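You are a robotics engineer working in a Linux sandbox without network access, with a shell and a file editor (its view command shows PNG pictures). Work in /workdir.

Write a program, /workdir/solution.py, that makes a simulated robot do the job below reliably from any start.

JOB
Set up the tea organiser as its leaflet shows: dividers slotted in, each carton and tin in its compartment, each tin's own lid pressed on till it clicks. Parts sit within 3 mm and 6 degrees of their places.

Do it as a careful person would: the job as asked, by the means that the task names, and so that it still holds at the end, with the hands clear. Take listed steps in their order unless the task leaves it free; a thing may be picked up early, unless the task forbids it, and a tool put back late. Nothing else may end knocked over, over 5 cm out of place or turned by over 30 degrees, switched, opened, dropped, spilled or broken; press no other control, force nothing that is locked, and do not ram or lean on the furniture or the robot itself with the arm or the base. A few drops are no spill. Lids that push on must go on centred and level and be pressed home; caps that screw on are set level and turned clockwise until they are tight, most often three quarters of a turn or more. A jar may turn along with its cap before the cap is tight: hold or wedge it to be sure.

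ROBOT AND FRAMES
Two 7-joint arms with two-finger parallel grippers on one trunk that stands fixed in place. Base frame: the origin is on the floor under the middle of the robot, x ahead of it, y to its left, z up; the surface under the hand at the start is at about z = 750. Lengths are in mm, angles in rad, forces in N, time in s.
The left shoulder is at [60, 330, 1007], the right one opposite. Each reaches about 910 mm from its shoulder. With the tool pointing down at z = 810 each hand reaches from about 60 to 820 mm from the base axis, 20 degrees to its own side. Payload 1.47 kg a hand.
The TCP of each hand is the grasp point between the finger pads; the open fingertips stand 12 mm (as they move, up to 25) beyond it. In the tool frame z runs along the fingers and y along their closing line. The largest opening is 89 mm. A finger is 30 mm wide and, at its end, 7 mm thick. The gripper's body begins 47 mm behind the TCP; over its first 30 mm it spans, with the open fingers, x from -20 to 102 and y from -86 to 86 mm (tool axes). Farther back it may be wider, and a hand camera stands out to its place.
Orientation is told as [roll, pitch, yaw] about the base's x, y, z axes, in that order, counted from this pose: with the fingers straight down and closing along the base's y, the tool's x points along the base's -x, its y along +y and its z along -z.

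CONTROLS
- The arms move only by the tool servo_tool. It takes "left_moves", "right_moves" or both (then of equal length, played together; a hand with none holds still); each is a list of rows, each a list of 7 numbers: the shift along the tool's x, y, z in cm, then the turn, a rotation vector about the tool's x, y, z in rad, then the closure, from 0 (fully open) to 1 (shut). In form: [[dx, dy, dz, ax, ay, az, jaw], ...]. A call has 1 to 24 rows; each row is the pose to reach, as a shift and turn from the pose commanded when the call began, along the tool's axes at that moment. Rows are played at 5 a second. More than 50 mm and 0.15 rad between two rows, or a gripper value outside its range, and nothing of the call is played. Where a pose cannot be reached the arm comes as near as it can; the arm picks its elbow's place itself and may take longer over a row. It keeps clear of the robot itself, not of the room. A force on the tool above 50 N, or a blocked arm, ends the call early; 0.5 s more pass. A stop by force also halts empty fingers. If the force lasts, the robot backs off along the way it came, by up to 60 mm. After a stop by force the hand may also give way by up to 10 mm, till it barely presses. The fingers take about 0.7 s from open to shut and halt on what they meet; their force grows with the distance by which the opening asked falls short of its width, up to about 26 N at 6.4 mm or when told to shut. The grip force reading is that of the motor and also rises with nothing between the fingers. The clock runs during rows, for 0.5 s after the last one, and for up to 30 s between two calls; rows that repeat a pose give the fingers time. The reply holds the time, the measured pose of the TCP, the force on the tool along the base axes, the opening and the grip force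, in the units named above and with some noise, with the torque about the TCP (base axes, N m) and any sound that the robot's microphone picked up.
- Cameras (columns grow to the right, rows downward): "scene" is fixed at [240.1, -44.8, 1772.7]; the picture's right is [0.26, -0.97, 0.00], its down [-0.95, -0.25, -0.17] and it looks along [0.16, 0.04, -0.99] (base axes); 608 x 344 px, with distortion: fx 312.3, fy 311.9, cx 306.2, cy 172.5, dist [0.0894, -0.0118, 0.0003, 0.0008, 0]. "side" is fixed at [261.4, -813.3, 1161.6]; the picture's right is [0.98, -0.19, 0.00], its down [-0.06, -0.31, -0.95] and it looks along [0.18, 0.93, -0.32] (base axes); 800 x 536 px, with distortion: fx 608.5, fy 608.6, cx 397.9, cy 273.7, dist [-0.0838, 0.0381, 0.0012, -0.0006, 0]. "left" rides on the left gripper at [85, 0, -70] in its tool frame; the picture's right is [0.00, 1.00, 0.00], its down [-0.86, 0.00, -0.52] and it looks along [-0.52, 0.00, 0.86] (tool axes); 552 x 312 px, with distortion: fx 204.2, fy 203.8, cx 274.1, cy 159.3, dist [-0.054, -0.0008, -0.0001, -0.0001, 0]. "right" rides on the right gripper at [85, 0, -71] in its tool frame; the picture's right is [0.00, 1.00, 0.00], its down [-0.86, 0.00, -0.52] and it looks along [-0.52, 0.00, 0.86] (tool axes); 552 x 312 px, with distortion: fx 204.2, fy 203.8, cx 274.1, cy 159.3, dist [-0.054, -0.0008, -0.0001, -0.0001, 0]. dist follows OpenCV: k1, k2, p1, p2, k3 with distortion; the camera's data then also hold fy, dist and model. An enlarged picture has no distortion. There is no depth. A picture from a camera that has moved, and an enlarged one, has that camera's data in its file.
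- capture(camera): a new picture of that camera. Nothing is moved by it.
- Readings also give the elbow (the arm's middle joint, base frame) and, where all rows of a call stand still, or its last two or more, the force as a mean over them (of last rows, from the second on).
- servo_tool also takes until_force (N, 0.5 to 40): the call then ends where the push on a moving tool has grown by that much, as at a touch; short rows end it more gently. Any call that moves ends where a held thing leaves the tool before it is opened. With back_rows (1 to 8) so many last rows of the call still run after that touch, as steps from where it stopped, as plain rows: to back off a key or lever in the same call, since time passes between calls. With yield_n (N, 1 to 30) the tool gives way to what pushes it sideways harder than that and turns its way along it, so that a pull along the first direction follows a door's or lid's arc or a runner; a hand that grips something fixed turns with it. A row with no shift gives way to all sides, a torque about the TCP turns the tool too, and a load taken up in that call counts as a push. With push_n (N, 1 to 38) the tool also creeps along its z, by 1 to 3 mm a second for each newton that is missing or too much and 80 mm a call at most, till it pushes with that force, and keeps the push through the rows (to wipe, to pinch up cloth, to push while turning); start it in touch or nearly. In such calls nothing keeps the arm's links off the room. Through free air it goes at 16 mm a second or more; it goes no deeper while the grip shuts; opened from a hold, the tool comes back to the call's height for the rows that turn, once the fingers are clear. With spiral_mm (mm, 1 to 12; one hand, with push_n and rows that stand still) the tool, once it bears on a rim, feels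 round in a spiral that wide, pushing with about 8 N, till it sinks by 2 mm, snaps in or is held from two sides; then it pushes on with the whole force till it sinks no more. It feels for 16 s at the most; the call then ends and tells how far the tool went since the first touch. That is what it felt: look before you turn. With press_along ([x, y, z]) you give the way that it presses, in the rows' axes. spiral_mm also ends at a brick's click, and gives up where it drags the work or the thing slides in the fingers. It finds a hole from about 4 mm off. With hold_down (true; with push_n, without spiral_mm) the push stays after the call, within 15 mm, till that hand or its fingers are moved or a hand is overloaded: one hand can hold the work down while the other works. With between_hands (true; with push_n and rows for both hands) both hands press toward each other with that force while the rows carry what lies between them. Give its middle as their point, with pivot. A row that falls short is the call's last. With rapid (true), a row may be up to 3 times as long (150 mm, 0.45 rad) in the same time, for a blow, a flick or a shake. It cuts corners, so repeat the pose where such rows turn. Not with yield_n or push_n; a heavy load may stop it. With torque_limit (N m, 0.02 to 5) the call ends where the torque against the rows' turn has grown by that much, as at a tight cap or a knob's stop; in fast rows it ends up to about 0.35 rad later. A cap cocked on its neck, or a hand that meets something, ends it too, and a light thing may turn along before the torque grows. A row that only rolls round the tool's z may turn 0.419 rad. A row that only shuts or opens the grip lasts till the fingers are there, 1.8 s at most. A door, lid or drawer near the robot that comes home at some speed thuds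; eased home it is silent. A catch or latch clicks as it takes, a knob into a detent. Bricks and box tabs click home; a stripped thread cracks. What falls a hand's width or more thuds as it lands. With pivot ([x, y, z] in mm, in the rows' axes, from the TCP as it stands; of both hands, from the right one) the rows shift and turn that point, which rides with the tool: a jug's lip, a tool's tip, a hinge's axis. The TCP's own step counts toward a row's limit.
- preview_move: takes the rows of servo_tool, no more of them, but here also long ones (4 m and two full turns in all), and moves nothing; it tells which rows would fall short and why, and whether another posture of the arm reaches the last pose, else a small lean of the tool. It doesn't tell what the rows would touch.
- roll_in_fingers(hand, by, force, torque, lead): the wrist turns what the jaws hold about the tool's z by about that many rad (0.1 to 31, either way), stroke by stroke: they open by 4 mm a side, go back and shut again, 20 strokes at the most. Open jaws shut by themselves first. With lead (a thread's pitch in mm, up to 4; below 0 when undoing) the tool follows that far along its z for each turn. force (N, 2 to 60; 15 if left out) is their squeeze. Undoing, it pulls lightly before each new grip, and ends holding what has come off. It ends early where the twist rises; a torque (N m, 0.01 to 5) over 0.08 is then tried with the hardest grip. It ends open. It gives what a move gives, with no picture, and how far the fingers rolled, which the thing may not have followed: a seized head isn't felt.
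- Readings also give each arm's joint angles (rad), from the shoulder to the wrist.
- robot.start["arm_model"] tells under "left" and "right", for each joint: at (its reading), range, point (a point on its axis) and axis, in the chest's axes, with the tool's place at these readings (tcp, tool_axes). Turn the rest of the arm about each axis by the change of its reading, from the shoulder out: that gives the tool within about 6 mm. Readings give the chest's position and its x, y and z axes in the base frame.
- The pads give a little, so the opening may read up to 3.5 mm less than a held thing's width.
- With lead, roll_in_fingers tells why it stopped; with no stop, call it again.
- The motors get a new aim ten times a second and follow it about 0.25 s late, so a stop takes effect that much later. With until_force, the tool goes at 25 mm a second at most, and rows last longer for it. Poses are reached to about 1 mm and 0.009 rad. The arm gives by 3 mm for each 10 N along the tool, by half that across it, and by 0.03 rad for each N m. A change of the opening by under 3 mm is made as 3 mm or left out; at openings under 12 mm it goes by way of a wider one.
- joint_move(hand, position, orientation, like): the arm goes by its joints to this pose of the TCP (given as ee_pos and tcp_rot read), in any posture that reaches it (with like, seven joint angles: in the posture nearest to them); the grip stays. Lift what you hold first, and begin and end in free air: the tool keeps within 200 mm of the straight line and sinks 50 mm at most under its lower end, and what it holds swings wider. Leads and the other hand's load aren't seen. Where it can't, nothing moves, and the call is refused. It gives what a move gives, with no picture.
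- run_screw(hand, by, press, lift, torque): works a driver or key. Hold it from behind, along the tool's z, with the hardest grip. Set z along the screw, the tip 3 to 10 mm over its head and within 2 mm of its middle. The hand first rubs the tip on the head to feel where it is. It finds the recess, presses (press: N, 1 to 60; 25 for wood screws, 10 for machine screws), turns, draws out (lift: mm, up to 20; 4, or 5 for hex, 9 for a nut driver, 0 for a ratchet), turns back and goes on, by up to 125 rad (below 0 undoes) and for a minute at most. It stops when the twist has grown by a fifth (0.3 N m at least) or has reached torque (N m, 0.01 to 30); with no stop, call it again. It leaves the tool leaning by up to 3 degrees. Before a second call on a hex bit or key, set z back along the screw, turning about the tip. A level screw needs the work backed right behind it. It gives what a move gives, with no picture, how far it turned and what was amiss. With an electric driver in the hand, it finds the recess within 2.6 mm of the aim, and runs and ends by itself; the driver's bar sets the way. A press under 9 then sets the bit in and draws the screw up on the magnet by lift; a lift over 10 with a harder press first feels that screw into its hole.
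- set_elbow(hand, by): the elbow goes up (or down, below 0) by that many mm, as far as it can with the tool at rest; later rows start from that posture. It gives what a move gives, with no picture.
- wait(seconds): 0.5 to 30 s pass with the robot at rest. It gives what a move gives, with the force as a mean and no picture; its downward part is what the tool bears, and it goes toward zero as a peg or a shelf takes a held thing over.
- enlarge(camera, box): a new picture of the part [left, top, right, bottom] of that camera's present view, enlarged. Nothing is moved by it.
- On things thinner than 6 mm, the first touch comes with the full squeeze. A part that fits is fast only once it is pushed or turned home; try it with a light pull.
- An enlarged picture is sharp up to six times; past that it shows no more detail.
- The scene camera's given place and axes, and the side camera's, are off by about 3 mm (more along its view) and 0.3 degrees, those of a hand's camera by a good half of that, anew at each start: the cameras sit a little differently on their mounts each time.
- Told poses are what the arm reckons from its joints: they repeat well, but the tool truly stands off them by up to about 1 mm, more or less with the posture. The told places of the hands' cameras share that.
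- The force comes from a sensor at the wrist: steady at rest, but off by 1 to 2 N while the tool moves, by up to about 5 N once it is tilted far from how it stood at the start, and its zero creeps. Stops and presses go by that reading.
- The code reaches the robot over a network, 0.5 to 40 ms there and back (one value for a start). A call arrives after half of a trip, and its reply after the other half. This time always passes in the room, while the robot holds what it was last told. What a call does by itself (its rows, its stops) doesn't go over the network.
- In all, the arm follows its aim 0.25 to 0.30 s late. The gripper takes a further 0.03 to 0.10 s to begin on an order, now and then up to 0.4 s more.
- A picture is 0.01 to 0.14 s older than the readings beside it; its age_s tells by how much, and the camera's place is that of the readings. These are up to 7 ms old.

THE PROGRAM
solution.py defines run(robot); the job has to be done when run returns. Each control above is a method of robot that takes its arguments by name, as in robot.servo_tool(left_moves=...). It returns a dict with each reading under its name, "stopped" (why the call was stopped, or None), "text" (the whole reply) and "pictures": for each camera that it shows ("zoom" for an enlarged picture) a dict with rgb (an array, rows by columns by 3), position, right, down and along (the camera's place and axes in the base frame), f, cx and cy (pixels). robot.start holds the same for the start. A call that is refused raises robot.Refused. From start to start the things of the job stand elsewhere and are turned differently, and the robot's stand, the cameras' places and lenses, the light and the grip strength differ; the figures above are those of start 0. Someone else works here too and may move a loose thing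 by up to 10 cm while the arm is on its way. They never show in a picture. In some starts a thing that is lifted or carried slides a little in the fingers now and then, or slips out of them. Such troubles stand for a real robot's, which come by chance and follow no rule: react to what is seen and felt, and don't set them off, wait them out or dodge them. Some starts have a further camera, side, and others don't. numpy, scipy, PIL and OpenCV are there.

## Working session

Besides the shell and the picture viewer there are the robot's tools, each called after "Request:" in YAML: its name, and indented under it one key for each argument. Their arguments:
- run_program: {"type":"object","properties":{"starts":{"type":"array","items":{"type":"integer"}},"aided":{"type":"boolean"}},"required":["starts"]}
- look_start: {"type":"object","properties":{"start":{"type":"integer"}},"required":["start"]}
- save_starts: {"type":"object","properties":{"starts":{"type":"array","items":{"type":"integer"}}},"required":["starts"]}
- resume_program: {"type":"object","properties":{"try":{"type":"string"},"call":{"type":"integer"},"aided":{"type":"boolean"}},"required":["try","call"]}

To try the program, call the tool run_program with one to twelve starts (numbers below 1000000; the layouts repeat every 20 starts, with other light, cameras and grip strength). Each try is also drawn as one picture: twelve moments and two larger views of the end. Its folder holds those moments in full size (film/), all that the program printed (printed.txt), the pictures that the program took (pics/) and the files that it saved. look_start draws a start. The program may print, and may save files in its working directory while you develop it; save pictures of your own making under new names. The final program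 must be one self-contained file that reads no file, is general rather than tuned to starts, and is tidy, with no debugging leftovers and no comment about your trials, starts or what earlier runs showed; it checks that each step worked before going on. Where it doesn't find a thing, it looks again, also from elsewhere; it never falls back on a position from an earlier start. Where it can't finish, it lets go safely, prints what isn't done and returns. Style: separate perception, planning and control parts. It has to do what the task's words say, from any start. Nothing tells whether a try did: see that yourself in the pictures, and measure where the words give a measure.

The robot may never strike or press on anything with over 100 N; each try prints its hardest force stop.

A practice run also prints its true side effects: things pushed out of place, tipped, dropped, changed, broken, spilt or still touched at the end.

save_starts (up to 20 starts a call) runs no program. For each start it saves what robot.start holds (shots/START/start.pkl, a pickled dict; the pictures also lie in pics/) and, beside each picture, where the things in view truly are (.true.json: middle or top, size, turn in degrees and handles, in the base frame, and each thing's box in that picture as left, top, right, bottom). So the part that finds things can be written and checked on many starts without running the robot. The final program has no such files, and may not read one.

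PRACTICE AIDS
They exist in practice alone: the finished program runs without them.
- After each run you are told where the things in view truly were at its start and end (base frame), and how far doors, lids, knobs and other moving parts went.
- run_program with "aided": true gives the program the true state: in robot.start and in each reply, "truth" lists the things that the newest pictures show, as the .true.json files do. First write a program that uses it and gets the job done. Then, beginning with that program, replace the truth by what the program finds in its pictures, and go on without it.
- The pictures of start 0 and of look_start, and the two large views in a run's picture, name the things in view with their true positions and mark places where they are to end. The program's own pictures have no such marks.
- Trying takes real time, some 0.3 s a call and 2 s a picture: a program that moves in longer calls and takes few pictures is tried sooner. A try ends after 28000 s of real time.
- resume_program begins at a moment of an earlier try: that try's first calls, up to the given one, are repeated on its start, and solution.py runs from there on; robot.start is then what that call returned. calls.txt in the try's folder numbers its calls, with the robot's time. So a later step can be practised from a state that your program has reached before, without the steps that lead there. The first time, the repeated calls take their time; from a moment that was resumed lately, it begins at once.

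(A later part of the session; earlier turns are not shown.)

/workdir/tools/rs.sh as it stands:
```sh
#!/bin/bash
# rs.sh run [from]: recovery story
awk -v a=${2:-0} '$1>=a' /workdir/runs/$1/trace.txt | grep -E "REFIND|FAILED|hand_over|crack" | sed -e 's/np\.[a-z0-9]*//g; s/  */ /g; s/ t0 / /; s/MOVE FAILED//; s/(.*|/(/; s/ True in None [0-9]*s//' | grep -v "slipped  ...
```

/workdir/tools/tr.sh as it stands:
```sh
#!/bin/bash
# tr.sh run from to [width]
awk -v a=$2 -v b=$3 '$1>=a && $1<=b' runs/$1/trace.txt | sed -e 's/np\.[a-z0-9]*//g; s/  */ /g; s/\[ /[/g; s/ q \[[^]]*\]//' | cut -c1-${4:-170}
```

Request:
run_program:
  starts: [23,26,27,30,31,33]
  aided: true

```text
start 23: the program ran to its end; ended at 897 s after 533 calls; force stops 0; side effects: none; picture: runs/028_start23/film.png
truly, at the start (base frame, mm): tea organiser middle [451.0, 6.0, 771.0], turned -89.0 degrees; long divider middle [333.0, 0.0, 772.0], turned -86.0 degrees; short divider middle [263.0, -5.0, 772.0], turned -86.0 degrees; short divider middle [298.0, -3.0, 772.0], turned -86.0 degrees; red tea tin middle [360.0, -234.0, 783.0], turned -143.0 degrees; green tea tin middle [262.0, -174.0, 783.0], turned -96.0 degrees; blue tea tin middle [456.0, -212.0, 783.0], turned 134.0 degrees; sugar carton middle [459.0, 225.0, 794.0], turned -96.0 degrees; stirrer carton middle [586.0, 187.0, 806.0], turned -79.0 degrees; sweetener carton middle [310.0, 191.0, 784.0], turned 6.0 degrees; red tin lid middle [546.0, -263.0, 755.0], turned 92.0 degrees; green tin lid middle [607.0, -115.0, 755.0], turned -42.0 degrees; blue tin lid middle [599.0, 101.0, 755.0], turned 156.0 degrees; medium paper cup middle [453.0, 315.0, 789.0], turned -70.0 degrees; large paper cup middle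 [293.0, 340.0, 796.0], turned -43.0 degrees; small paper cup middle [560.0, 290.0, 780.0], turned 98.0 degrees
truly, at the end (base frame, mm): tea organiser middle [452.0, 7.0, 771.0], turned -89.0 degrees; long divider middle [452.0, 7.0, 774.0], turned -89.0 degrees; short divider middle [452.0, -25.0, 774.0], turned -179.0 degrees; short divider middle [451.0, 40.0, 774.0], turned 0.0 degrees; red tea tin middle [419.0, 72.0, 789.0], turned -89.0 degrees; green tea tin middle [418.0, 6.0, 789.0], turned -88.0 degrees; blue tea tin middle [420.0, -59.0, 789.0], turned -90.0 degrees; sugar carton middle [484.0, 72.0, 800.0], turned -90.0 degrees; stirrer carton middle [484.0, 6.0, 812.0], turned -90.0 degrees; sweetener carton middle [484.0, -58.0, 790.0], turned 0.0 degrees; red tin lid middle [419.0, 72.0, 819.0], turned 130.0 degrees; green tin lid middle [418.0, 6.0, 819.0], turned -28.0 degrees; blue tin lid middle [420.0, -59.0, 819.0], turned 143.0 degrees; medium paper cup middle [413.0, 410.0, 789.0], turned -43.0 degrees; small paper cup middle [288.0, 460.0, 780.0], turned -43.0 degrees; large paper cup middle [293.0, 340.0, 796.0], turned -43.0 degrees
GRADE n 12 worst 1.7 mm 1 deg
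55 t107 long divider it slipped out of the fingers
105 t193 left short divider it slipped out of the fingers
295 t482 green tin it slipped out of the fingers
calls 531 setbacks 3 real 603

start 26: the program ran to its end; ended at 666 s after 402 calls; force stops 0; side effects: none; picture: runs/028_start26/film.png
truly, at the start (base frame, mm): tea organiser middle [518.0, -39.0, 771.0], turned -90.0 degrees; long divider middle [368.0, -3.0, 772.0], turned -76.0 degrees; short divider middle [301.0, -20.0, 772.0], turned -76.0 degrees; short divider middle [335.0, -12.0, 772.0], turned -76.0 degrees; red tea tin middle [406.0, -203.0, 783.0], turned -61.0 degrees; green tea tin middle [302.0, -221.0, 783.0], turned -90.0 degrees; blue tea tin middle [524.0, -234.0, 783.0], turned -178.0 degrees; sugar carton middle [451.0, 147.0, 794.0], turned -56.0 degrees; stirrer carton middle [650.0, -81.0, 806.0], turned 123.0 degrees; sweetener carton middle [362.0, 151.0, 784.0], turned 171.0 degrees; red tin lid middle [654.0, 41.0, 755.0], turned 97.0 degrees; green tin lid middle [607.0, -230.0, 755.0], turned 83.0 degrees; blue tin lid middle [559.0, 122.0, 755.0], turned -155.0 degrees; large paper cup middle [343.0, 290.0, 796.0], turned -43.0 degrees; medium paper cup middle [503.0, 265.0, 789.0], turned -70.0 degrees; small paper cup middle [610.0, 240.0, 780.0], turned 98.0 degrees
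truly, at the end (base frame, mm): tea organiser middle [518.0, -38.0, 771.0], turned -90.0 degrees; long divider middle [518.0, -38.0, 774.0], turned -90.0 degrees; short divider middle [518.0, -71.0, 774.0], turned -180.0 degrees; short divider middle [519.0, -5.0, 774.0], turned 0.0 degrees; red tea tin middle [486.0, 27.0, 789.0], turned -88.0 degrees; green tea tin middle [486.0, -37.0, 789.0], turned -91.0 degrees; blue tea tin middle [485.0, -104.0, 789.0], turned -89.0 degrees; sugar carton middle [551.0, 27.0, 800.0], turned -91.0 degrees; stirrer carton middle [551.0, -39.0, 812.0], turned 90.0 degrees; sweetener carton middle [552.0, -103.0, 790.0], turned -180.0 degrees; red tin lid middle [486.0, 27.0, 819.0], turned -1.0 degrees; green tin lid middle [486.0, -37.0, 819.0], turned 105.0 degrees; blue tin lid middle [485.0, -104.0, 819.0], turned -162.0 degrees; small paper cup middle [338.0, 410.0, 780.0], turned -43.0 degrees; large paper cup middle [343.0, 545.0, 783.0], turned 47.0 degrees; large paper cup middle [343.0, 290.0, 796.0], turned -43.0 degrees
GRADE n 12 worst 1.5 mm 2 deg
255 t0 red tin it is not where it was seen
calls 401 setbacks 1 real 457

start 27: the program ran to its end; ended at 622 s after 381 calls; force stops 0; side effects: none; picture: runs/028_start27/film.png
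truly, at the start (base frame, mm): tea organiser middle [536.0, -36.0, 771.0], turned -98.0 degrees; long divider middle [414.0, 21.0, 772.0], turned -93.0 degrees; short divider middle [344.0, 25.0, 772.0], turned -93.0 degrees; short divider middle [379.0, 23.0, 772.0], turned -93.0 degrees; red tea tin middle [458.0, -200.0, 783.0], turned -9.0 degrees; green tea tin middle [373.0, -178.0, 783.0], turned -72.0 degrees; blue tea tin middle [697.0, -250.0, 783.0], turned 23.0 degrees; sugar carton middle [695.0, 129.0, 794.0], turned 142.0 degrees; stirrer carton middle [613.0, 122.0, 806.0], turned -92.0 degrees; sweetener carton middle [377.0, 230.0, 784.0], turned 61.0 degrees; red tin lid middle [511.0, 139.0, 755.0], turned -141.0 degrees; green tin lid middle [706.0, -83.0, 755.0], turned -82.0 degrees; blue tin lid middle [679.0, -6.0, 755.0], turned -89.0 degrees; large paper cup middle [393.0, 340.0, 796.0], turned -43.0 degrees; medium paper cup middle [553.0, 315.0, 789.0], turned -70.0 degrees; medium paper cup middle [513.0, 410.0, 789.0], turned -43.0 degrees
truly, at the end (base frame, mm): tea organiser middle [535.0, -37.0, 771.0], turned -98.0 degrees; long divider middle [536.0, -37.0, 774.0], turned -98.0 degrees; short divider middle [531.0, -69.0, 774.0], turned -8.0 degrees; short divider middle [540.0, -5.0, 774.0], turned -8.0 degrees; red tea tin middle [512.0, 34.0, 789.0], turned -99.0 degrees; green tea tin middle [503.0, -31.0, 789.0], turned -99.0 degrees; blue tea tin middle [493.0, -95.0, 789.0], turned -98.0 degrees; sugar carton middle [577.0, 24.0, 800.0], turned 171.0 degrees; stirrer carton middle [567.0, -41.0, 812.0], turned -99.0 degrees; sweetener carton middle [558.0, -105.0, 790.0], turned 83.0 degrees; red tin lid middle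 [512.0, 34.0, 819.0], turned -164.0 degrees; green tin lid middle [503.0, -31.0, 819.0], turned 37.0 degrees; blue tin lid middle [493.0, -95.0, 819.0], turned 0.0 degrees; small paper cup middle [388.0, 460.0, 780.0], turned -43.0 degrees; large paper cup middle [393.0, 340.0, 796.0], turned -43.0 degrees; large paper cup middle [393.0, 595.0, 783.0], turned 46.0 degrees
GRADE n 12 worst 2.1 mm 1 deg

calls 380 setbacks 0 real 436

start 30: the program ran to its end; ended at 1226 s after 646 calls; force stops 0; side effects: none; picture: runs/028_start30/film.png
truly, at the start (base frame, mm): tea organiser middle [503.0, 50.0, 771.0], turned -90.0 degrees; long divider middle [381.0, 78.0, 772.0], turned -99.0 degrees; short divider middle [312.0, 89.0, 772.0], turned -99.0 degrees; short divider middle [347.0, 83.0, 772.0], turned -99.0 degrees; red tea tin middle [406.0, -118.0, 783.0], turned 38.0 degrees; green tea tin middle [541.0, -114.0, 783.0], turned -104.0 degrees; blue tea tin middle [531.0, -202.0, 783.0], turned 140.0 degrees; sugar carton middle [645.0, 257.0, 794.0], turned 103.0 degrees; stirrer carton middle [545.0, 235.0, 806.0], turned -66.0 degrees; sweetener carton middle [329.0, 227.0, 784.0], turned -179.0 degrees; red tin lid middle [637.0, 140.0, 755.0], turned -92.0 degrees; green tin lid middle [668.0, -169.0, 755.0], turned -110.0 degrees; blue tin lid middle [630.0, 58.0, 755.0], turned 71.0 degrees; large paper cup middle [343.0, 390.0, 796.0], turned -43.0 degrees; divider stand middle [347.0, 83.0, 757.0], turned -99.0 degrees; medium paper cup middle [503.0, 365.0, 789.0], turned -70.0 degrees
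truly, at the end (base frame, mm): tea organiser middle [503.0, 50.0, 771.0], turned -90.0 degrees; long divider middle [503.0, 50.0, 774.0], turned -90.0 degrees; short divider middle [504.0, 18.0, 774.0], turned -180.0 degrees; short divider middle [504.0, 82.0, 774.0], turned 180.0 degrees; red tea tin middle [470.0, 115.0, 789.0], turned -88.0 degrees; green tea tin middle [471.0, 49.0, 789.0], turned -90.0 degrees; blue tea tin middle [471.0, -15.0, 789.0], turned -94.0 degrees; sugar carton middle [536.0, 115.0, 800.0], turned 90.0 degrees; stirrer carton middle [537.0, 49.0, 812.0], turned -90.0 degrees; sweetener carton middle [536.0, -15.0, 790.0], turned -180.0 degrees; red tin lid middle [470.0, 115.0, 819.0], turned 67.0 degrees; green tin lid middle [471.0, 49.0, 819.0], turned -118.0 degrees; blue tin lid middle [634.0, 55.0, 755.0], turned 70.0 degrees; large paper cup middle [343.0, 390.0, 796.0], turned -43.0 degrees; small paper cup middle [338.0, 510.0, 780.0], turned -43.0 degrees; medium paper cup middle [463.0, 460.0, 789.0], turned -43.0 degrees
truly, parts that move: pizza box right front ear turns from 90 (shut) to 0 (open) degrees: -0 at the start, -0 to -0 on the way, -0 at the end
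Stopped (blue lid: the fingers cannot get at it). Not done: blue lid.
OFF blue tea tin [-0.   0.5  0. ] 4.0
OFF blue tin lid [-70.  163.5 -64. ] 5.977923484423318e-15
GRADE n 12 worst 189.0 mm 4 deg
157 t230 right short divider it does not go in
212 t0 sweetener carton it is not where it was seen
442 t724 red lid it slipped out of the fingers
519 t893 blue lid the fingers did not close on it
527 t0 blue lid the fingers cannot get at it
calls 645 setbacks 15 real 847

start 31: the program ran to its end; ended at 768 s after 443 calls; force stops 0; side effects: none; picture: runs/028_start31/film.png
truly, at the start (base frame, mm): tea organiser middle [565.0, 52.0, 771.0], turned -89.0 degrees; long divider middle [438.0, 60.0, 772.0], turned -92.0 degrees; short divider middle [368.0, 63.0, 772.0], turned -92.0 degrees; short divider middle [403.0, 61.0, 772.0], turned -92.0 degrees; red tea tin middle [461.0, -110.0, 783.0], turned -94.0 degrees; green tea tin middle [371.0, -134.0, 783.0], turned -111.0 degrees; blue tea tin middle [558.0, -128.0, 783.0], turned -139.0 degrees; sugar carton middle [471.0, 214.0, 794.0], turned -31.0 degrees; stirrer carton middle [578.0, 225.0, 806.0], turned -144.0 degrees; sweetener carton middle [374.0, 254.0, 784.0], turned 9.0 degrees; red tin lid middle [718.0, -1.0, 755.0], turned -59.0 degrees; green tin lid middle [682.0, -128.0, 755.0], turned -74.0 degrees; blue tin lid middle [709.0, 242.0, 755.0], turned 28.0 degrees; large paper cup middle [393.0, 390.0, 796.0], turned -43.0 degrees; medium paper cup middle [553.0, 365.0, 789.0], turned -70.0 degrees; divider stand middle [403.0, 61.0, 757.0], turned -92.0 degrees
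truly, at the end (base frame, mm): tea organiser middle [566.0, 52.0, 771.0], turned -89.0 degrees; long divider middle [566.0, 52.0, 774.0], turned -89.0 degrees; short divider middle [567.0, 19.0, 774.0], turned 1.0 degrees; short divider middle [565.0, 84.0, 774.0], turned 2.0 degrees; red tea tin middle [531.0, 116.0, 789.0], turned -89.0 degrees; green tea tin middle [533.0, 50.0, 789.0], turned -88.0 degrees; blue tea tin middle [535.0, -14.0, 789.0], turned -88.0 degrees; sugar carton middle [596.0, 117.0, 800.0], turned 1.0 degrees; stirrer carton middle [599.0, 52.0, 812.0], turned -178.0 degrees; sweetener carton middle [600.0, -13.0, 790.0], turned 2.0 degrees; red tin lid middle [531.0, 116.0, 819.0], turned 117.0 degrees; green tin lid middle [533.0, 50.0, 819.0], turned -50.0 degrees; blue tin lid middle [535.0, -14.0, 819.0], turned 15.0 degrees; large paper cup middle [393.0, 390.0, 796.0], turned -43.0 degrees; small paper cup middle [388.0, 510.0, 780.0], turned -43.0 degrees; medium paper cup middle [513.0, 460.0, 789.0], turned -43.0 degrees
truly, parts that move: pizza box right front ear turns from 90 (shut) to 0 (open) degrees: -0 at the start, -0 to -0 on the way, -0 at the end
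GRADE n 12 worst 1.5 mm 1 deg
319 t514 red lid the fingers did not close on it
338 t559 red lid it slipped out of the fingers
calls 437 setbacks 2 real 503

start 33: the program ran to its end; ended at 680 s after 413 calls; force stops 0; side effects: none; picture: runs/028_start33/film.png
truly, at the start (base frame, mm): tea organiser middle [448.0, -8.0, 771.0], turned 94.0 degrees; long divider middle [329.0, 48.0, 772.0], turned -81.0 degrees; short divider middle [260.0, 37.0, 772.0], turned -81.0 degrees; short divider middle [295.0, 43.0, 772.0], turned -81.0 degrees; red tea tin middle [379.0, -184.0, 783.0], turned -84.0 degrees; green tea tin middle [254.0, -122.0, 783.0], turned -93.0 degrees; blue tea tin middle [471.0, -187.0, 783.0], turned -93.0 degrees; sugar carton middle [539.0, 190.0, 794.0], turned -107.0 degrees; stirrer carton middle [589.0, 103.0, 806.0], turned -64.0 degrees; sweetener carton middle [425.0, 170.0, 784.0], turned -20.0 degrees; red tin lid middle [588.0, -155.0, 755.0], turned -4.0 degrees; green tin lid middle [579.0, -248.0, 755.0], turned 110.0 degrees; blue tin lid middle [584.0, -14.0, 755.0], turned 66.0 degrees; pizza square middle [545.0, -356.0, 769.0], turned -86.0 degrees; medium paper cup middle [453.0, 315.0, 789.0], turned -70.0 degrees; small paper cup middle [560.0, 290.0, 780.0], turned 98.0 degrees
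truly, at the end (base frame, mm): tea organiser middle [448.0, -8.0, 771.0], turned 94.0 degrees; long divider middle [447.0, -8.0, 774.0], turned -86.0 degrees; short divider middle [445.0, 24.0, 774.0], turned 4.0 degrees; short divider middle [450.0, -41.0, 774.0], turned 4.0 degrees; red tea tin middle [485.0, -70.0, 789.0], turned 91.0 degrees; green tea tin middle [482.0, -7.0, 789.0], turned 95.0 degrees; blue tea tin middle [476.0, 59.0, 789.0], turned 95.0 degrees; sugar carton middle [420.0, -76.0, 800.0], turned -176.0 degrees; stirrer carton middle [415.0, -11.0, 812.0], turned -84.0 degrees; sweetener carton middle [411.0, 54.0, 790.0], turned 4.0 degrees; red tin lid middle [485.0, -70.0, 819.0], turned 0.0 degrees; green tin lid middle [482.0, -7.0, 819.0], turned 137.0 degrees; blue tin lid middle [476.0, 59.0, 819.0], turned 71.0 degrees; medium paper cup middle [413.0, 410.0, 789.0], turned -43.0 degrees; small paper cup middle [288.0, 460.0, 780.0], turned -43.0 degrees; large paper cup middle [293.0, 340.0, 796.0], turned -43.0 degrees
GRADE n 12 worst 2.0 mm 3 deg

calls 412 setbacks 0 real 469
```

```bash
cd /workdir && tools/tr.sh 028_start30 510 535 175 | grep -vE "look_|sight org| j [rl] 0" | head -24; tools/rs.sh 028_start30 440 130 | head -8
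```

```text
510 t869 s r 4 [469.5, 115.1, 948.8] [0.002, 0.0, -0.663] w 0.0 F [0.3, -0.4, 0.3] [0.05, 0.07, 0.03] 
511 t0 sight red lid(470.1 115.7 815.0|81.3 t0.0) -> True
511 t0 bring_home red lid(470.1 115.7 815.0|81.3 t0.0) -> None
511 t0 plan_move blue lid(631.4 57.6 750.0|0.0 t0.0) -> None
511 t0 plan_rescue blue lid(631.4 57.6 750.0|0.0 t0.0) -> plan L w55 gap 2.3 grip(-0.0 -0.0 29.7|45.0 t180.0) dir[0. 0. -1.]
514 t881 s l 2 [631.3, 57.7, 949.0] [-0.002, -0.004, 0.787] w 59.6 F [0.3, -0.1, -0.5] [0.03, 0.04, 0.01] 
515 t887 s l 3 {'until_force': 4.0} [631.8, 57.6, 824.9] [0.0, -0.004, 0.787] w 59.6 F [0.2, 0.0, -0.2] [0.01, 0.02, 0.01] 
515 t887 misfit [0.46 0.22 0. 0. 4. 1. ]
516 t889 s l 2 {'until_force': 4.0} [631.2, 57.6, 779.8] [-0.002, -0.004, 0.787] w 59.6 F [0.0, -0.1, -0.2] [0.02, 0.0, 0.01] 
517 t891 s l 2 [631.6, 57.2, 782.0] [-0.002, -0.004, 0.787] w 50.3 F [-0.1, 0.1, 3.9] [0.02, 0.03, 0.0] 
518 t892 s l 2 [631.5, 57.3, 782.1] [0.0, -0.004, 0.787] w 59.6 F [0.1, 0.2, -0.3] [-0.02, 0.02, 0.01] 
519 t893 s l 3 [631.5, 57.6, 824.9] [0.0, -0.004, 0.787] w 59.6 F [0.2, 0.0, -0.3] [0.0, 0.04, 0.0] 
519 t893 take left blue lid(631.4 57.6 750.0|0.0 t0.0) SETBACK the fingers did not close on it
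519 t893 rescue blue lid(631.4 57.6 750.0|0.0 t0.0) SETBACK the fingers did not close on it
519 t893 MOVE FAILED blue lid the fingers did not close on it
520 t895 s l 4 [631.1, 57.1, 949.6] [-0.002, -0.004, 0.785] w 59.6 F [0.1, 0.3, -0.2] [-0.03, 0.01, 0.0] 
521 t896 s l 2 [631.1, 57.4, 948.8] [-0.002, -0.004, 0.785] w 88.8 F [0.2, 0.1, -0.3] [0.0, 0.03, 0.0] 
527 t0 REFIND blue lid(631.1 56.4 750.0|-116.0 t0.0) True in None 6s err [0.1 0.4 0.5] true [631.0, 56.0, 755.0] 70.0 0
527 t0 plan_move blue lid(631.1 56.4 750.0|-116.0 t0.0) -> None
527 t0 plan_rescue blue lid(631.1 56.4 750.0|-116.0 t0.0) -> None
527 t0 rescue blue lid(631.1 56.4 750.0|-116.0 t0.0) SETBACK the fingers cannot get at it
527 t0 MOVE FAILED blue lid the fingers cannot get at it
528 t915 s l 2 [626.9, 107.5, 969.1] [0.0, -0.003, -1.414] w 88.8 F [0.2, 0.1, -0.2] [0.0, 0.03, 0.01] 
534 t0 REFIND blue lid(631.1 56.4 750.0|-116.1 t0.0) True in None 6s err [0.1 0.4 0.5] true [631.0, 56.0, 755.0] 70.0 0
451 REFIND red lid(-114.6 t166.3) err [ 1.4 -0.3 0.4] true [642.0, 100.0, 761.0] -60.0 166
468 t783 hand_over left right -> None
483 REFIND red lid(79.7 t0.0) err [ 0.4 -0.2 0.5] true [374.0, -80.0, 755.0] 65.0 0
519 t893  blue lid the fingers did not close on it
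527 REFIND blue lid(-116.0 t0.0) err [0.1 0.4 0.5] true [631.0, 56.0, 755.0] 70.0 0
527  blue lid the fingers cannot get at it
534 REFIND blue lid(-116.1 t0.0) err [0.1 0.4 0.5] true [631.0, 56.0, 755.0] 70.0 0
534  blue lid the fingers cannot get at it
```

```bash
cd /workdir && tools/tr.sh 028_start31 310 338 175 | grep -vE "look_|sight org| j [rl] 0|misfit|watch" | cut -c1-150| head -24
```

```text
310 t0 sight red lid(717.5 -2.0 750.0|-0.0 t0.0) -> True
311 t499 s r 2 [714.1, -5.3, 950.2] [0.003, 0.22, -2.222] w 59.3 F [0.1, -0.1, 0.0] [0.02, 0.01, 0.0] 
312 t506 s r 4 {'until_force': 4.0} [714.3, -6.0, 795.9] [0.003, 0.22, -2.222] w 59.3 F [0.1, 0.0, 0.3] [0.0, 0.01, 0.0] 
313 t0 sight red lid(717.6 -1.5 750.0|-0.1 t0.0) -> True
314 t507 s r 3 [712.5, -7.7, 796.3] [0.003, 0.222, -2.222] w 59.3 F [0.2, 0.0, 0.0] [0.0, 0.03, 0.0] 
315 t508 s r 3 [711.8, -8.7, 795.6] [0.003, 0.222, -2.222] w 59.3 F [0.4, 0.2, 0.1] [-0.03, 0.05, 0.01] 
316 t510 s r 1 {'until_force': 4.0} [714.3, -5.8, 777.4] [0.003, 0.222, -2.222] w 59.3 F [0.2, -0.1, 0.0] [0.0, 0.03, 0.0] 
317 t512 s r 2 [714.6, -2.7, 786.7] [0.003, 0.223, -2.22] w 0.0 F [0.3, -0.1, 0.5] [-0.01, 0.04, 0.0] stopped in row 2 (right hand): the held thing le
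318 t513 s r 2 [715.3, -2.5, 786.2] [0.003, 0.223, -2.22] w 59.7 F [0.2, -0.1, 0.1] [0.02, 0.03, 0.0] 
319 t514 s r 2 [714.1, -5.3, 795.7] [0.003, 0.223, -2.22] w 59.7 F [0.2, -0.1, 0.1] [0.02, 0.03, 0.0] 
319 t514 take right red lid(717.6 -1.5 750.0|-0.1 t0.0) SETBACK the fingers did not close on it
319 t514 bring_home red lid(717.6 -1.5 750.0|-0.1 t0.0) SETBACK the fingers did not close on it
319 t514 MOVE FAILED red lid the fingers did not close on it
320 t516 s r 5 [714.0, -5.3, 948.9] [-0.002, 0.221, -2.223] w 59.7 F [0.3, -0.1, 0.0] [0.01, 0.04, 0.0] 
321 t517 s r 2 [714.0, -5.4, 949.0] [-0.002, 0.221, -2.223] w 88.7 F [0.2, 0.0, 0.1] [0.0, 0.04, 0.0] 
327 t0 REFIND red lid(726.9 -3.2 750.0|-0.2 t0.0) True in None 8s err [-0.1 -0.2 0.5] true [727.0, -3.0, 755.0] -59.0 0
327 t0 plan_move red lid(726.9 -3.2 750.0|-0.2 t0.0) -> plan R w55 gap 4.3 grip(-6.5 -2.7 28.5|-157.5 t161.7) dir[0.29 0.12 -0.95]
329 t0 sight red lid(727.0 -4.0 750.0|-0.3 t0.0) -> True
330 t541 s r 2 [720.2, -5.5, 948.9] [0.003, 0.321, -2.755] w 63.6 F [0.2, -0.3, 0.1] [0.03, 0.05, 0.01] 
331 t548 s r 4 {'until_force': 4.0} [720.2, -5.3, 796.1] [0.003, 0.321, -2.755] w 63.6 F [0.3, -0.2, 0.0] [0.02, 0.06, 0.01] 
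332 t0 sight red lid(726.9 -3.1 750.0|-0.3 t0.0) -> True
333 t549 s r 3 [716.0, -8.1, 796.0] [0.002, 0.321, -2.755] w 63.6 F [0.3, -0.1, 0.0] [0.0, 0.06, 0.0] 
334 t550 s r 3 [716.2, -8.2, 795.5] [0.002, 0.321, -2.755] w 63.6 F [0.4, -0.2, 0.1] [0.01, 0.08, 0.01] 
335 t551 s r 3 [715.2, -7.6, 795.7] [0.002, 0.321, -2.755] w 63.6 F [0.3, -0.3, 0.0] [0.02, 0.06, 0.01] 
```

```bash
cd /workdir && wc -l src/*.py && cat src/a_*.py src/b_*.py
```

```text
   164 src/a_geometry.py
   240 src/b_models.py
   742 src/c_perception.py
   313 src/d_planning.py
   212 src/e_control.py
   400 src/f_job.py
  2071 total
"""Sets up the tea organiser as its leaflet shows.

Order of work: long divider, short dividers, cartons, tins, lids.  Lengths are in mm, angles in
rad, forces in N.  The file has these parts: geometry, models, perception, planning, control, job.
"""
from contextlib import suppress
from dataclasses import dataclass
from functools import cached_property
from itertools import product

import cv2
import numpy as np
from scipy import ndimage
from scipy.spatial import ConvexHull
from scipy.spatial.transform import Rotation

# ======================================================================================
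# Geometry
# ======================================================================================

UP = np.array([0.0, 0.0, 1.0])


def turn(rotvec):
    return Rotation.from_rotvec(rotvec).as_matrix()


def wrap(angle, period=2 * np.pi):
    return (angle + period / 2) % period - period / 2


class Pose:
    """A rigid frame: origin p and axes R (as columns)."""

    def __init__(self, p=(0, 0, 0), R=np.eye(3)):
        self.p, self.R = np.array(p, float), np.array(R, float)

    @staticmethod
    def level(x, y, z, yaw=0.0):
        return Pose((x, y, z), turn(UP * yaw))

    def __matmul__(self, other):
        if isinstance(other, Pose):
            return Pose(self.p + self.R @ other.p, self.R @ other.R)
        return np.asarray(other, float) @ self.R.T + self.p

    def inverse(self):
        return Pose(-self.R.T @ self.p, self.R.T)

    def shifted(self, by):
        return Pose(self.p + by, self.R)

    def at_height(self, z):
        return Pose((*self.p[:2], z), self.R)

    def backed(self, distance):
        """Drawn back against its own z."""
        return self.shifted(-distance * self.R[:, 2])

    def levelled(self, z):
        return Pose.level(*self.p[:2], z, self.yaw)

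    def nudged(self, twist):
        """Shifted and turned along its own axes."""
        return self @ Pose(twist[:3], turn(twist[3:]))

    def twist_to(self, other):
        step = self.inverse() @ other
        return np.r_[step.p, Rotation.from_matrix(step.R).as_rotvec()]

    @property
    def yaw(self):
        return np.arctan2(-self.R[0, 1], self.R[1, 1])

    @property
    def tilt(self):
        return np.arccos(min(1.0, abs(self.R[2, 2])))


class Solid:
    """A convex body, the meet of the half spaces normal . x < offset."""

    def __init__(self, normals, offsets):
        self.normals, self.offsets = np.array(normals, float), np.array(offsets, float)

    @staticmethod
    def box(low, high):
        return Solid(np.vstack([np.eye(3), -np.eye(3)]), np.r_[high, np.negative(low)])

    @staticmethod
    def cylinder(radius, bottom, top):
        return Solid(np.vstack([circle(1, 0, 32), UP, -UP]), np.r_[[radius] * 32, top, -bottom])

    def placed(self, pose, margin=0.0):
        normals = self.normals @ pose.R.T
        return Solid(normals, self.offsets + normals @ pose.p + margin)

    def distance(self, points):
        return (points @ self.normals.T - self.offsets).max(axis=-1)

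    def entry(self, eye, points):
        """Where the sight lines from the eye (0) to the points (1) enter the body; inf if they do not."""
        start = self.normals @ eye - self.offsets
        rate = points @ self.normals.T - self.offsets - start
        crossing = -start / np.where(rate == 0, 1e-9, rate)
        enter = np.where(rate < 0, crossing, 0).max(axis=-1)
        leave = np.where(rate >= 0, crossing, 1).min(axis=-1)
        return np.where(enter < leave, enter, np.inf)


def first_hit(solids, eye, points):
    """Where the sight lines from the eye (0) to the points (1) meet the first solid; 1 if none."""
    nearest = np.ones(points.shape[:-1])
    for solid in solids:
        nearest = np.minimum(nearest, solid.entry(eye, points))
    return nearest


def unit(vectors):
    return vectors / (np.linalg.norm(vectors, axis=-1, keepdims=True) + 1e-9)


def axes_from(first, second):
    """Right-angled axes: one along the first vector, the next toward the second."""
    third = unit(np.cross(first, second))
    return np.column_stack([unit(first), np.cross(third, unit(first)), third])


def circle(radius, z, count):
    angles = np.arange(count) * 2 * np.pi / count
    return np.c_[radius * np.cos(angles), radius * np.sin(angles), np.full(count, z)]


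def line_edge(a, b, spacing=5.0):
    """Samples of a straight edge, as rows of point and tangent, keeping off its two ends."""
    a, b = np.array(a, float), np.array(b, float)
    length = np.linalg.norm(b - a)
    count = max(1, int(length / spacing))
    points = a + np.outer((np.arange(count) + 0.5) / count, b - a)
    return np.c_[points, np.tile((b - a) / length, (count, 1))]


def loop_edge(corners, spacing=5.0):
    pairs = zip(corners, np.roll(corners, -1, axis=0))
    return np.vstack([line_edge(a, b, spacing) for a, b in pairs])


def rectangle(half_x, half_y, z):
    return np.array([(half_x, half_y, z), (-half_x, half_y, z),
                     (-half_x, -half_y, z), (half_x, -half_y, z)], float)


def circle_edge(radius, z, count=48):
    return np.c_[circle(radius, z, count), np.cross(UP, circle(1, 0, count))]


def box_edges(half_x, half_y, height, spacing=5.0):
    foot, top = rectangle(half_x, half_y, 0), rectangle(half_x, half_y, height)
    uprights = [line_edge(a, b, spacing) for a, b in zip(foot, top)]
    return np.vstack([loop_edge(foot, spacing), loop_edge(top, spacing), *uprights])


def grid(*axes):
    return np.stack(np.meshgrid(*axes, indexing='ij'), axis=-1)
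from a_geometry import *
# ======================================================================================
# Models: the kit, the leaflet's plan and the hand
# ======================================================================================

TABLE = 750.0
FLOOR, RIM = 6.0, 42.0        # heights of the organiser's floor and rim
PITCH = 65.0                  # from one compartment to the next
STAND_FLOOR, STAND_PITCH = 4.0, 35.0
LID_SEAT = 59.0               # height of a lid's lower edge on its tin
LABEL_SPAN = 1.15             # a tin's label reaches so far to either side of the tin's front


@dataclass(eq=False)
class Shape:
    """A part's form.  Its origin is the middle of its underside, z is up, -y is its front."""
    kind: str
    size: tuple
    solids: list
    edges: np.ndarray
    symmetry: float           # the least turn that leaves the form as it was; 0 if it is round
    barrel: tuple = None      # radius, bottom and top of a round wall; what is above it is bare metal
    marks: np.ndarray = None  # rows of two points and a normal: unlike spots that tell up from down

    @property
    def middle(self):
        return UP * self.size[2] / 2

    def outline(self, eye):
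        """The edges that a picture taken from the eye (in the part's frame) can show."""
        if self.barrel is None:
            return self.edges
        radius, bottom, top = self.barrel
        spread = np.arccos(radius / max(np.hypot(*eye[:2]), radius))
        sides = []
        for angle in np.arctan2(eye[1], eye[0]) + np.array([-spread, spread]):
            x, y = radius * np.cos(angle), radius * np.sin(angle)
            sides.append(line_edge((x, y, bottom), (x, y, top), 3.0))
        return np.vstack([self.edges, *sides])

    @cached_property
    def points(self):
        """Points all over the part: on its edges, its tops and its outer walls."""
        spans = (np.linspace(-size / 2, size / 2, int(size / 5) + 2) for size in self.size[:2])
        spots, hull = grid(*spans, [0.0]).reshape(-1, 3), self.skin(6.0)[0]
        points = [self.edges[:, :3]]
        for solid in self.solids:
            top = spots + UP * solid.offsets[solid.normals[:, 2].argmax()]
            points += [top[solid.distance(top) < 0.1], hull[solid.distance(hull) < 1.5]]
        return np.vstack(points)

    def skin(self, spacing):
        """Points all over the part's hull, and their normals scaled by the area that each stands for."""
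        size = np.array(self.size)
        counts = np.maximum(np.round(size / spacing), 1)
        points, normals = [], []
        for axis, side in product(range(3), (-1, 1)):
            spans = [(np.arange(count) + 0.5) / count - 0.5 for count in counts]
            spans[axis] = [side / 2]
            face = grid(*spans).reshape(-1, 3) * size
            points.append(face)
            area = size.prod() / size[axis] / len(face)
            normals.append(np.tile(side * area * np.eye(3)[axis], (len(face), 1)))
        points, normals = np.vstack(points), np.vstack(normals)
        if not self.symmetry:
            outward = unit(points[:, :2])
            points[:, :2] = outward * abs(points[:, :2]).max(axis=1, keepdims=True)
            normals[:, :2] = outward * abs(normals[:, :2]).max(axis=1, keepdims=True)
        return points + self.middle, normals

    def corners(self, margin=0.0):
        length, width, height = self.size
        return np.vstack([rectangle(length / 2 + margin, width / 2 + margin, z) for z in (0, height)])


def marks_around(first, second, normal, count):
    """Marks given for the part's front, repeated at count places around it."""
    rows = np.stack(np.broadcast_arrays(first, second, normal), axis=-2).reshape(-1, 3, 3)
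    return np.vstack([rows @ turn(UP * 2 * np.pi * k / count).T for k in range(count)])


def organiser_shape():
    outer, inner, half_groove, depth = np.array([103, 70.5]), np.array([95, 62.5]), 3.1, 3.7
    solids = [Solid.box((*-outer, 0), (*outer, FLOOR))]
    edges = [box_edges(*outer, RIM)]
    for quarter in range(4):
        wall = Pose.level(0, 0, 0, quarter * np.pi / 2)
        face, half = np.roll(inner, quarter)
        solids.append(Solid.box((face, -half - 8, 0), (face + 8, half + 8, RIM)).placed(wall))
        grooves = [-PITCH / 2, PITCH / 2] if quarter % 2 else [0.0]
        stops = [-half, *(g + side * half_groove for g in grooves for side in (-1, 1)), half]
        lines = [((face, a, RIM), (face, b, RIM)) for a, b in zip(stops[::2], stops[1::2])]
        for y in stops[1:-1]:
            lines += [((face, y, RIM), (face + depth, y, RIM)), ((face, y, 18), (face, y, RIM))]
        edges += [line_edge(wall @ a, wall @ b) for a, b in lines]
    return Shape('organiser', (*2 * outer, RIM), solids, np.vstack(edges), np.pi)


def block_shape(kind, length, width, height):
    solid = Solid.box((-length / 2, -width / 2, 0), (length / 2, width / 2, height))
    edges = box_edges(length / 2, width / 2, height, 4.0)
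    return Shape(kind, (length, width, height), [solid], edges, np.pi / (2 if length == width else 1))


def stand_shape():
    shape = block_shape('stand', 160.0, 96.0, 15.0)
    stops = [-48.0, *(k * STAND_PITCH + side * 3.3 for k in (-1, 0, 1) for side in (-1, 1)), 48.0]
    shape.solids = [Solid.box((-80, -48, 0), (80, 48, STAND_FLOOR)),
                    *(Solid.box((-80, a, 0), (80, b, 15)) for a, b in zip(stops[::2], stops[1::2]))]
    return shape


def carton_shape(height):
    """The lettering near a carton's top tells its top from its bottom."""
    shape = block_shape('carton', 52.0, 52.0, height)
    letters = grid(np.arange(-20, 19, 1.5), [-26], np.array([0.81, 0.83, 0.85]) * height)
    shape.marks = marks_around(letters, letters + (1.8, 0, 0), (0, -1, 0), 4)
    return shape


def squeezed(shape, direction, width):
    """A carton as it is between fingers that close along the direction."""
    size = list(shape.size)
    size[int(np.argmax(np.abs(direction)))] = width
    return block_shape(shape.kind, *size)


def divider_shape(length, notches, notch_heights):
    shape = block_shape('divider', length, 5.0, 36.0)
    ends = [line_edge((x, -1.8, 36), (x, 1.8, 36), 0.7) for x in (-length / 2, length / 2)]
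    shape.edges = np.vstack([shape.edges, *ends])
    gaps = grid(notches, [-2.5], notch_heights)
    shape.marks = marks_around(gaps, gaps + (8, 0, 0), (0, -1, 0), 2)
    return shape


def tin_shape():
    solids = [Solid.cylinder(26.0, 0, 58.5), Solid.cylinder(24.8, 58.5, 65.0)]
    rings = ((26.0, 0), (26.0, 58.5), (24.85, 64.9), (23.9, 66.0), (22.3, 66.0))
    edges = np.vstack([circle_edge(*ring) for ring in rings])
    return Shape('tin', (52.0, 52.0, 66.0), solids, edges, 0.0, (26.0, 0, 58.5))


def lid_shape():
    edges = np.vstack([circle_edge(*ring) for ring in ((27.0, 0.3), (26.25, 9.4), (24.9, 11.2))])
    hollow = marks_around((0, -24.5, 3), (0, -15, 9.5), (0, 0.5, -0.85), 24)
    return Shape('lid', (55.0, 55.0, 11.0), [Solid.cylinder(26.2, 0, 9.6)], edges, 0.0, None, hollow)


@dataclass(eq=False)
class Part:
    name: str
    shape: Shape
    colour: str
    home: 'Part' = None       # the part that the leaflet puts it in or on
    place: Pose = None        # where, in that part's frame
    holder: 'Part' = None     # the part that it now sits in or on, if any
    pose: Pose = None         # where it was last seen, in the base frame; None while it is held
    doubted: bool = False     # whether it has to be looked for
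    label_read: bool = False  # of a tin: whether its pose tells where its label faces
    closed: bool = False      # of a tin and its lid: whether they have clicked together

    @property
    def kind(self):
        return self.shape.kind

    @property
    def upright(self):
        return self.pose.R[2, 2] > np.cos(0.07)

    def at_home(self, shift, angle):
        """Whether it is upright and within the shift and the angle of its place."""
        twist = (self.home.pose @ self.place).twist_to(self.pose)
        turned = wrap(twist[5], self.shape.symmetry) if self.shape.symmetry else twist[5] * self.label_read
        return self.upright and np.linalg.norm(twist[:3]) < shift and abs(turned) < angle

    @property
    def done(self):
        if self.kind == 'tin' and self.closed:
            return True
        finished = {'tin': self.label_read, 'lid': self.closed}.get(self.kind, True)
        return finished and not self.doubted and self.holder is self.home and self.at_home(2.0, 0.07)

    def solids(self, margin=0.0):
        return [solid.placed(self.pose, margin) for solid in self.shape.solids]


def leaflet_steps(organiser):
    """The leaflet's steps, each a list of parts.  The tins' row is the one by the name plate."""
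    def cell(column, row, yaw=0.0):
        return Pose.level(column * PITCH, row * PITCH / 2, FLOOR, yaw)

    long_shape = divider_shape(196.0, [-PITCH / 2, PITCH / 2], [24, 27, 30, 33])
    short_shape = divider_shape(131.0, [0], [3, 6, 9, 12])
    long = [Part('long divider', long_shape, 'pine', organiser, cell(0, 0))]
    short = [Part(f'{name} short divider', short_shape, 'pine', organiser, cell(column, 0, np.pi / 2))
             for name, column in (('left', -0.5), ('right', 0.5))]
    fillings = ('sweetener', 'yellow', 68.0, 1), ('sugar', 'white', 88.0, -1), ('stirrer', 'black', 112.0, 0)
    cartons = [Part(f'{name} carton', carton_shape(height), colour, organiser, cell(column, 1))
               for name, colour, height, column in fillings]
    tins = [Part(f'{colour} tin', tin_shape(), colour, organiser, cell(column, -1))
            for colour, column in (('green', 0), ('red', -1), ('blue', 1))]
    lids = [Part(f'{tin.colour} lid', lid_shape(), tin.colour, tin, Pose(UP * LID_SEAT)) for tin in tins]
    return [long, short, cartons, tins, lids]


FULL_OPENING = 89.0
POINTING_DOWN = np.diag([-1.0, 1.0, -1.0])


def tool_pose(x, y, z, yaw):
    """The tool pointing down.  At yaw 0 its camera is on the robot's side."""
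    return Pose((x, y, z), turn(UP * yaw) @ POINTING_DOWN)


def fingertip(opening):
    """How far the fingertips stand beyond the TCP: the fingers swing on 55 mm links."""
    return np.sqrt(55.0 ** 2 - (opening / 2 - 9.0) ** 2) - 29.5


def hand_boxes(opening, camera=True, fingers=True):
    """The hand's bulk as boxes (low and high corner) in the tool frame."""
    pad, tip = opening / 2, fingertip(opening)
    boxes = [((-21, -52, -83), (28, 52, -47)), ((-56, -52, -200), (38, 52, -82))]
    if camera:
        boxes += [((73, -16, -100), (111, 16, -65)), ((38, -8, -135), (75, 8, -85))]
    finger = [((-15.7, pad, tip - 40), (15.7, pad + 7, tip)),
              ((-8, pad, tip - 40), (8, pad + 13.5, tip - 9.5)),
              ((-14, pad - 4, -50), (14, pad + 17.5, tip - 39))]
    finger += [((-8, 0, -82), (8, pad + 25.5 + 8 * k, tip - 44 - 7.5 * k)) for k in range(4)]
    for (x0, y0, z0), (x1, y1, z1) in finger * fingers:
        boxes += [((x0, y0, z0), (x1, y1, z1)), ((x0, -y1, z0), (x1, -y0, z1))]
    return np.array(boxes, float)


def hand_points(opening):
    """Points all through the hand, in the tool frame."""
    blocks = [grid(*(np.linspace(low, high, int((high - low) / 9) + 2) for low, high in box.T))
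              for box in hand_boxes(opening)]
    return np.vstack([block.reshape(-1, 3) for block in blocks])
```

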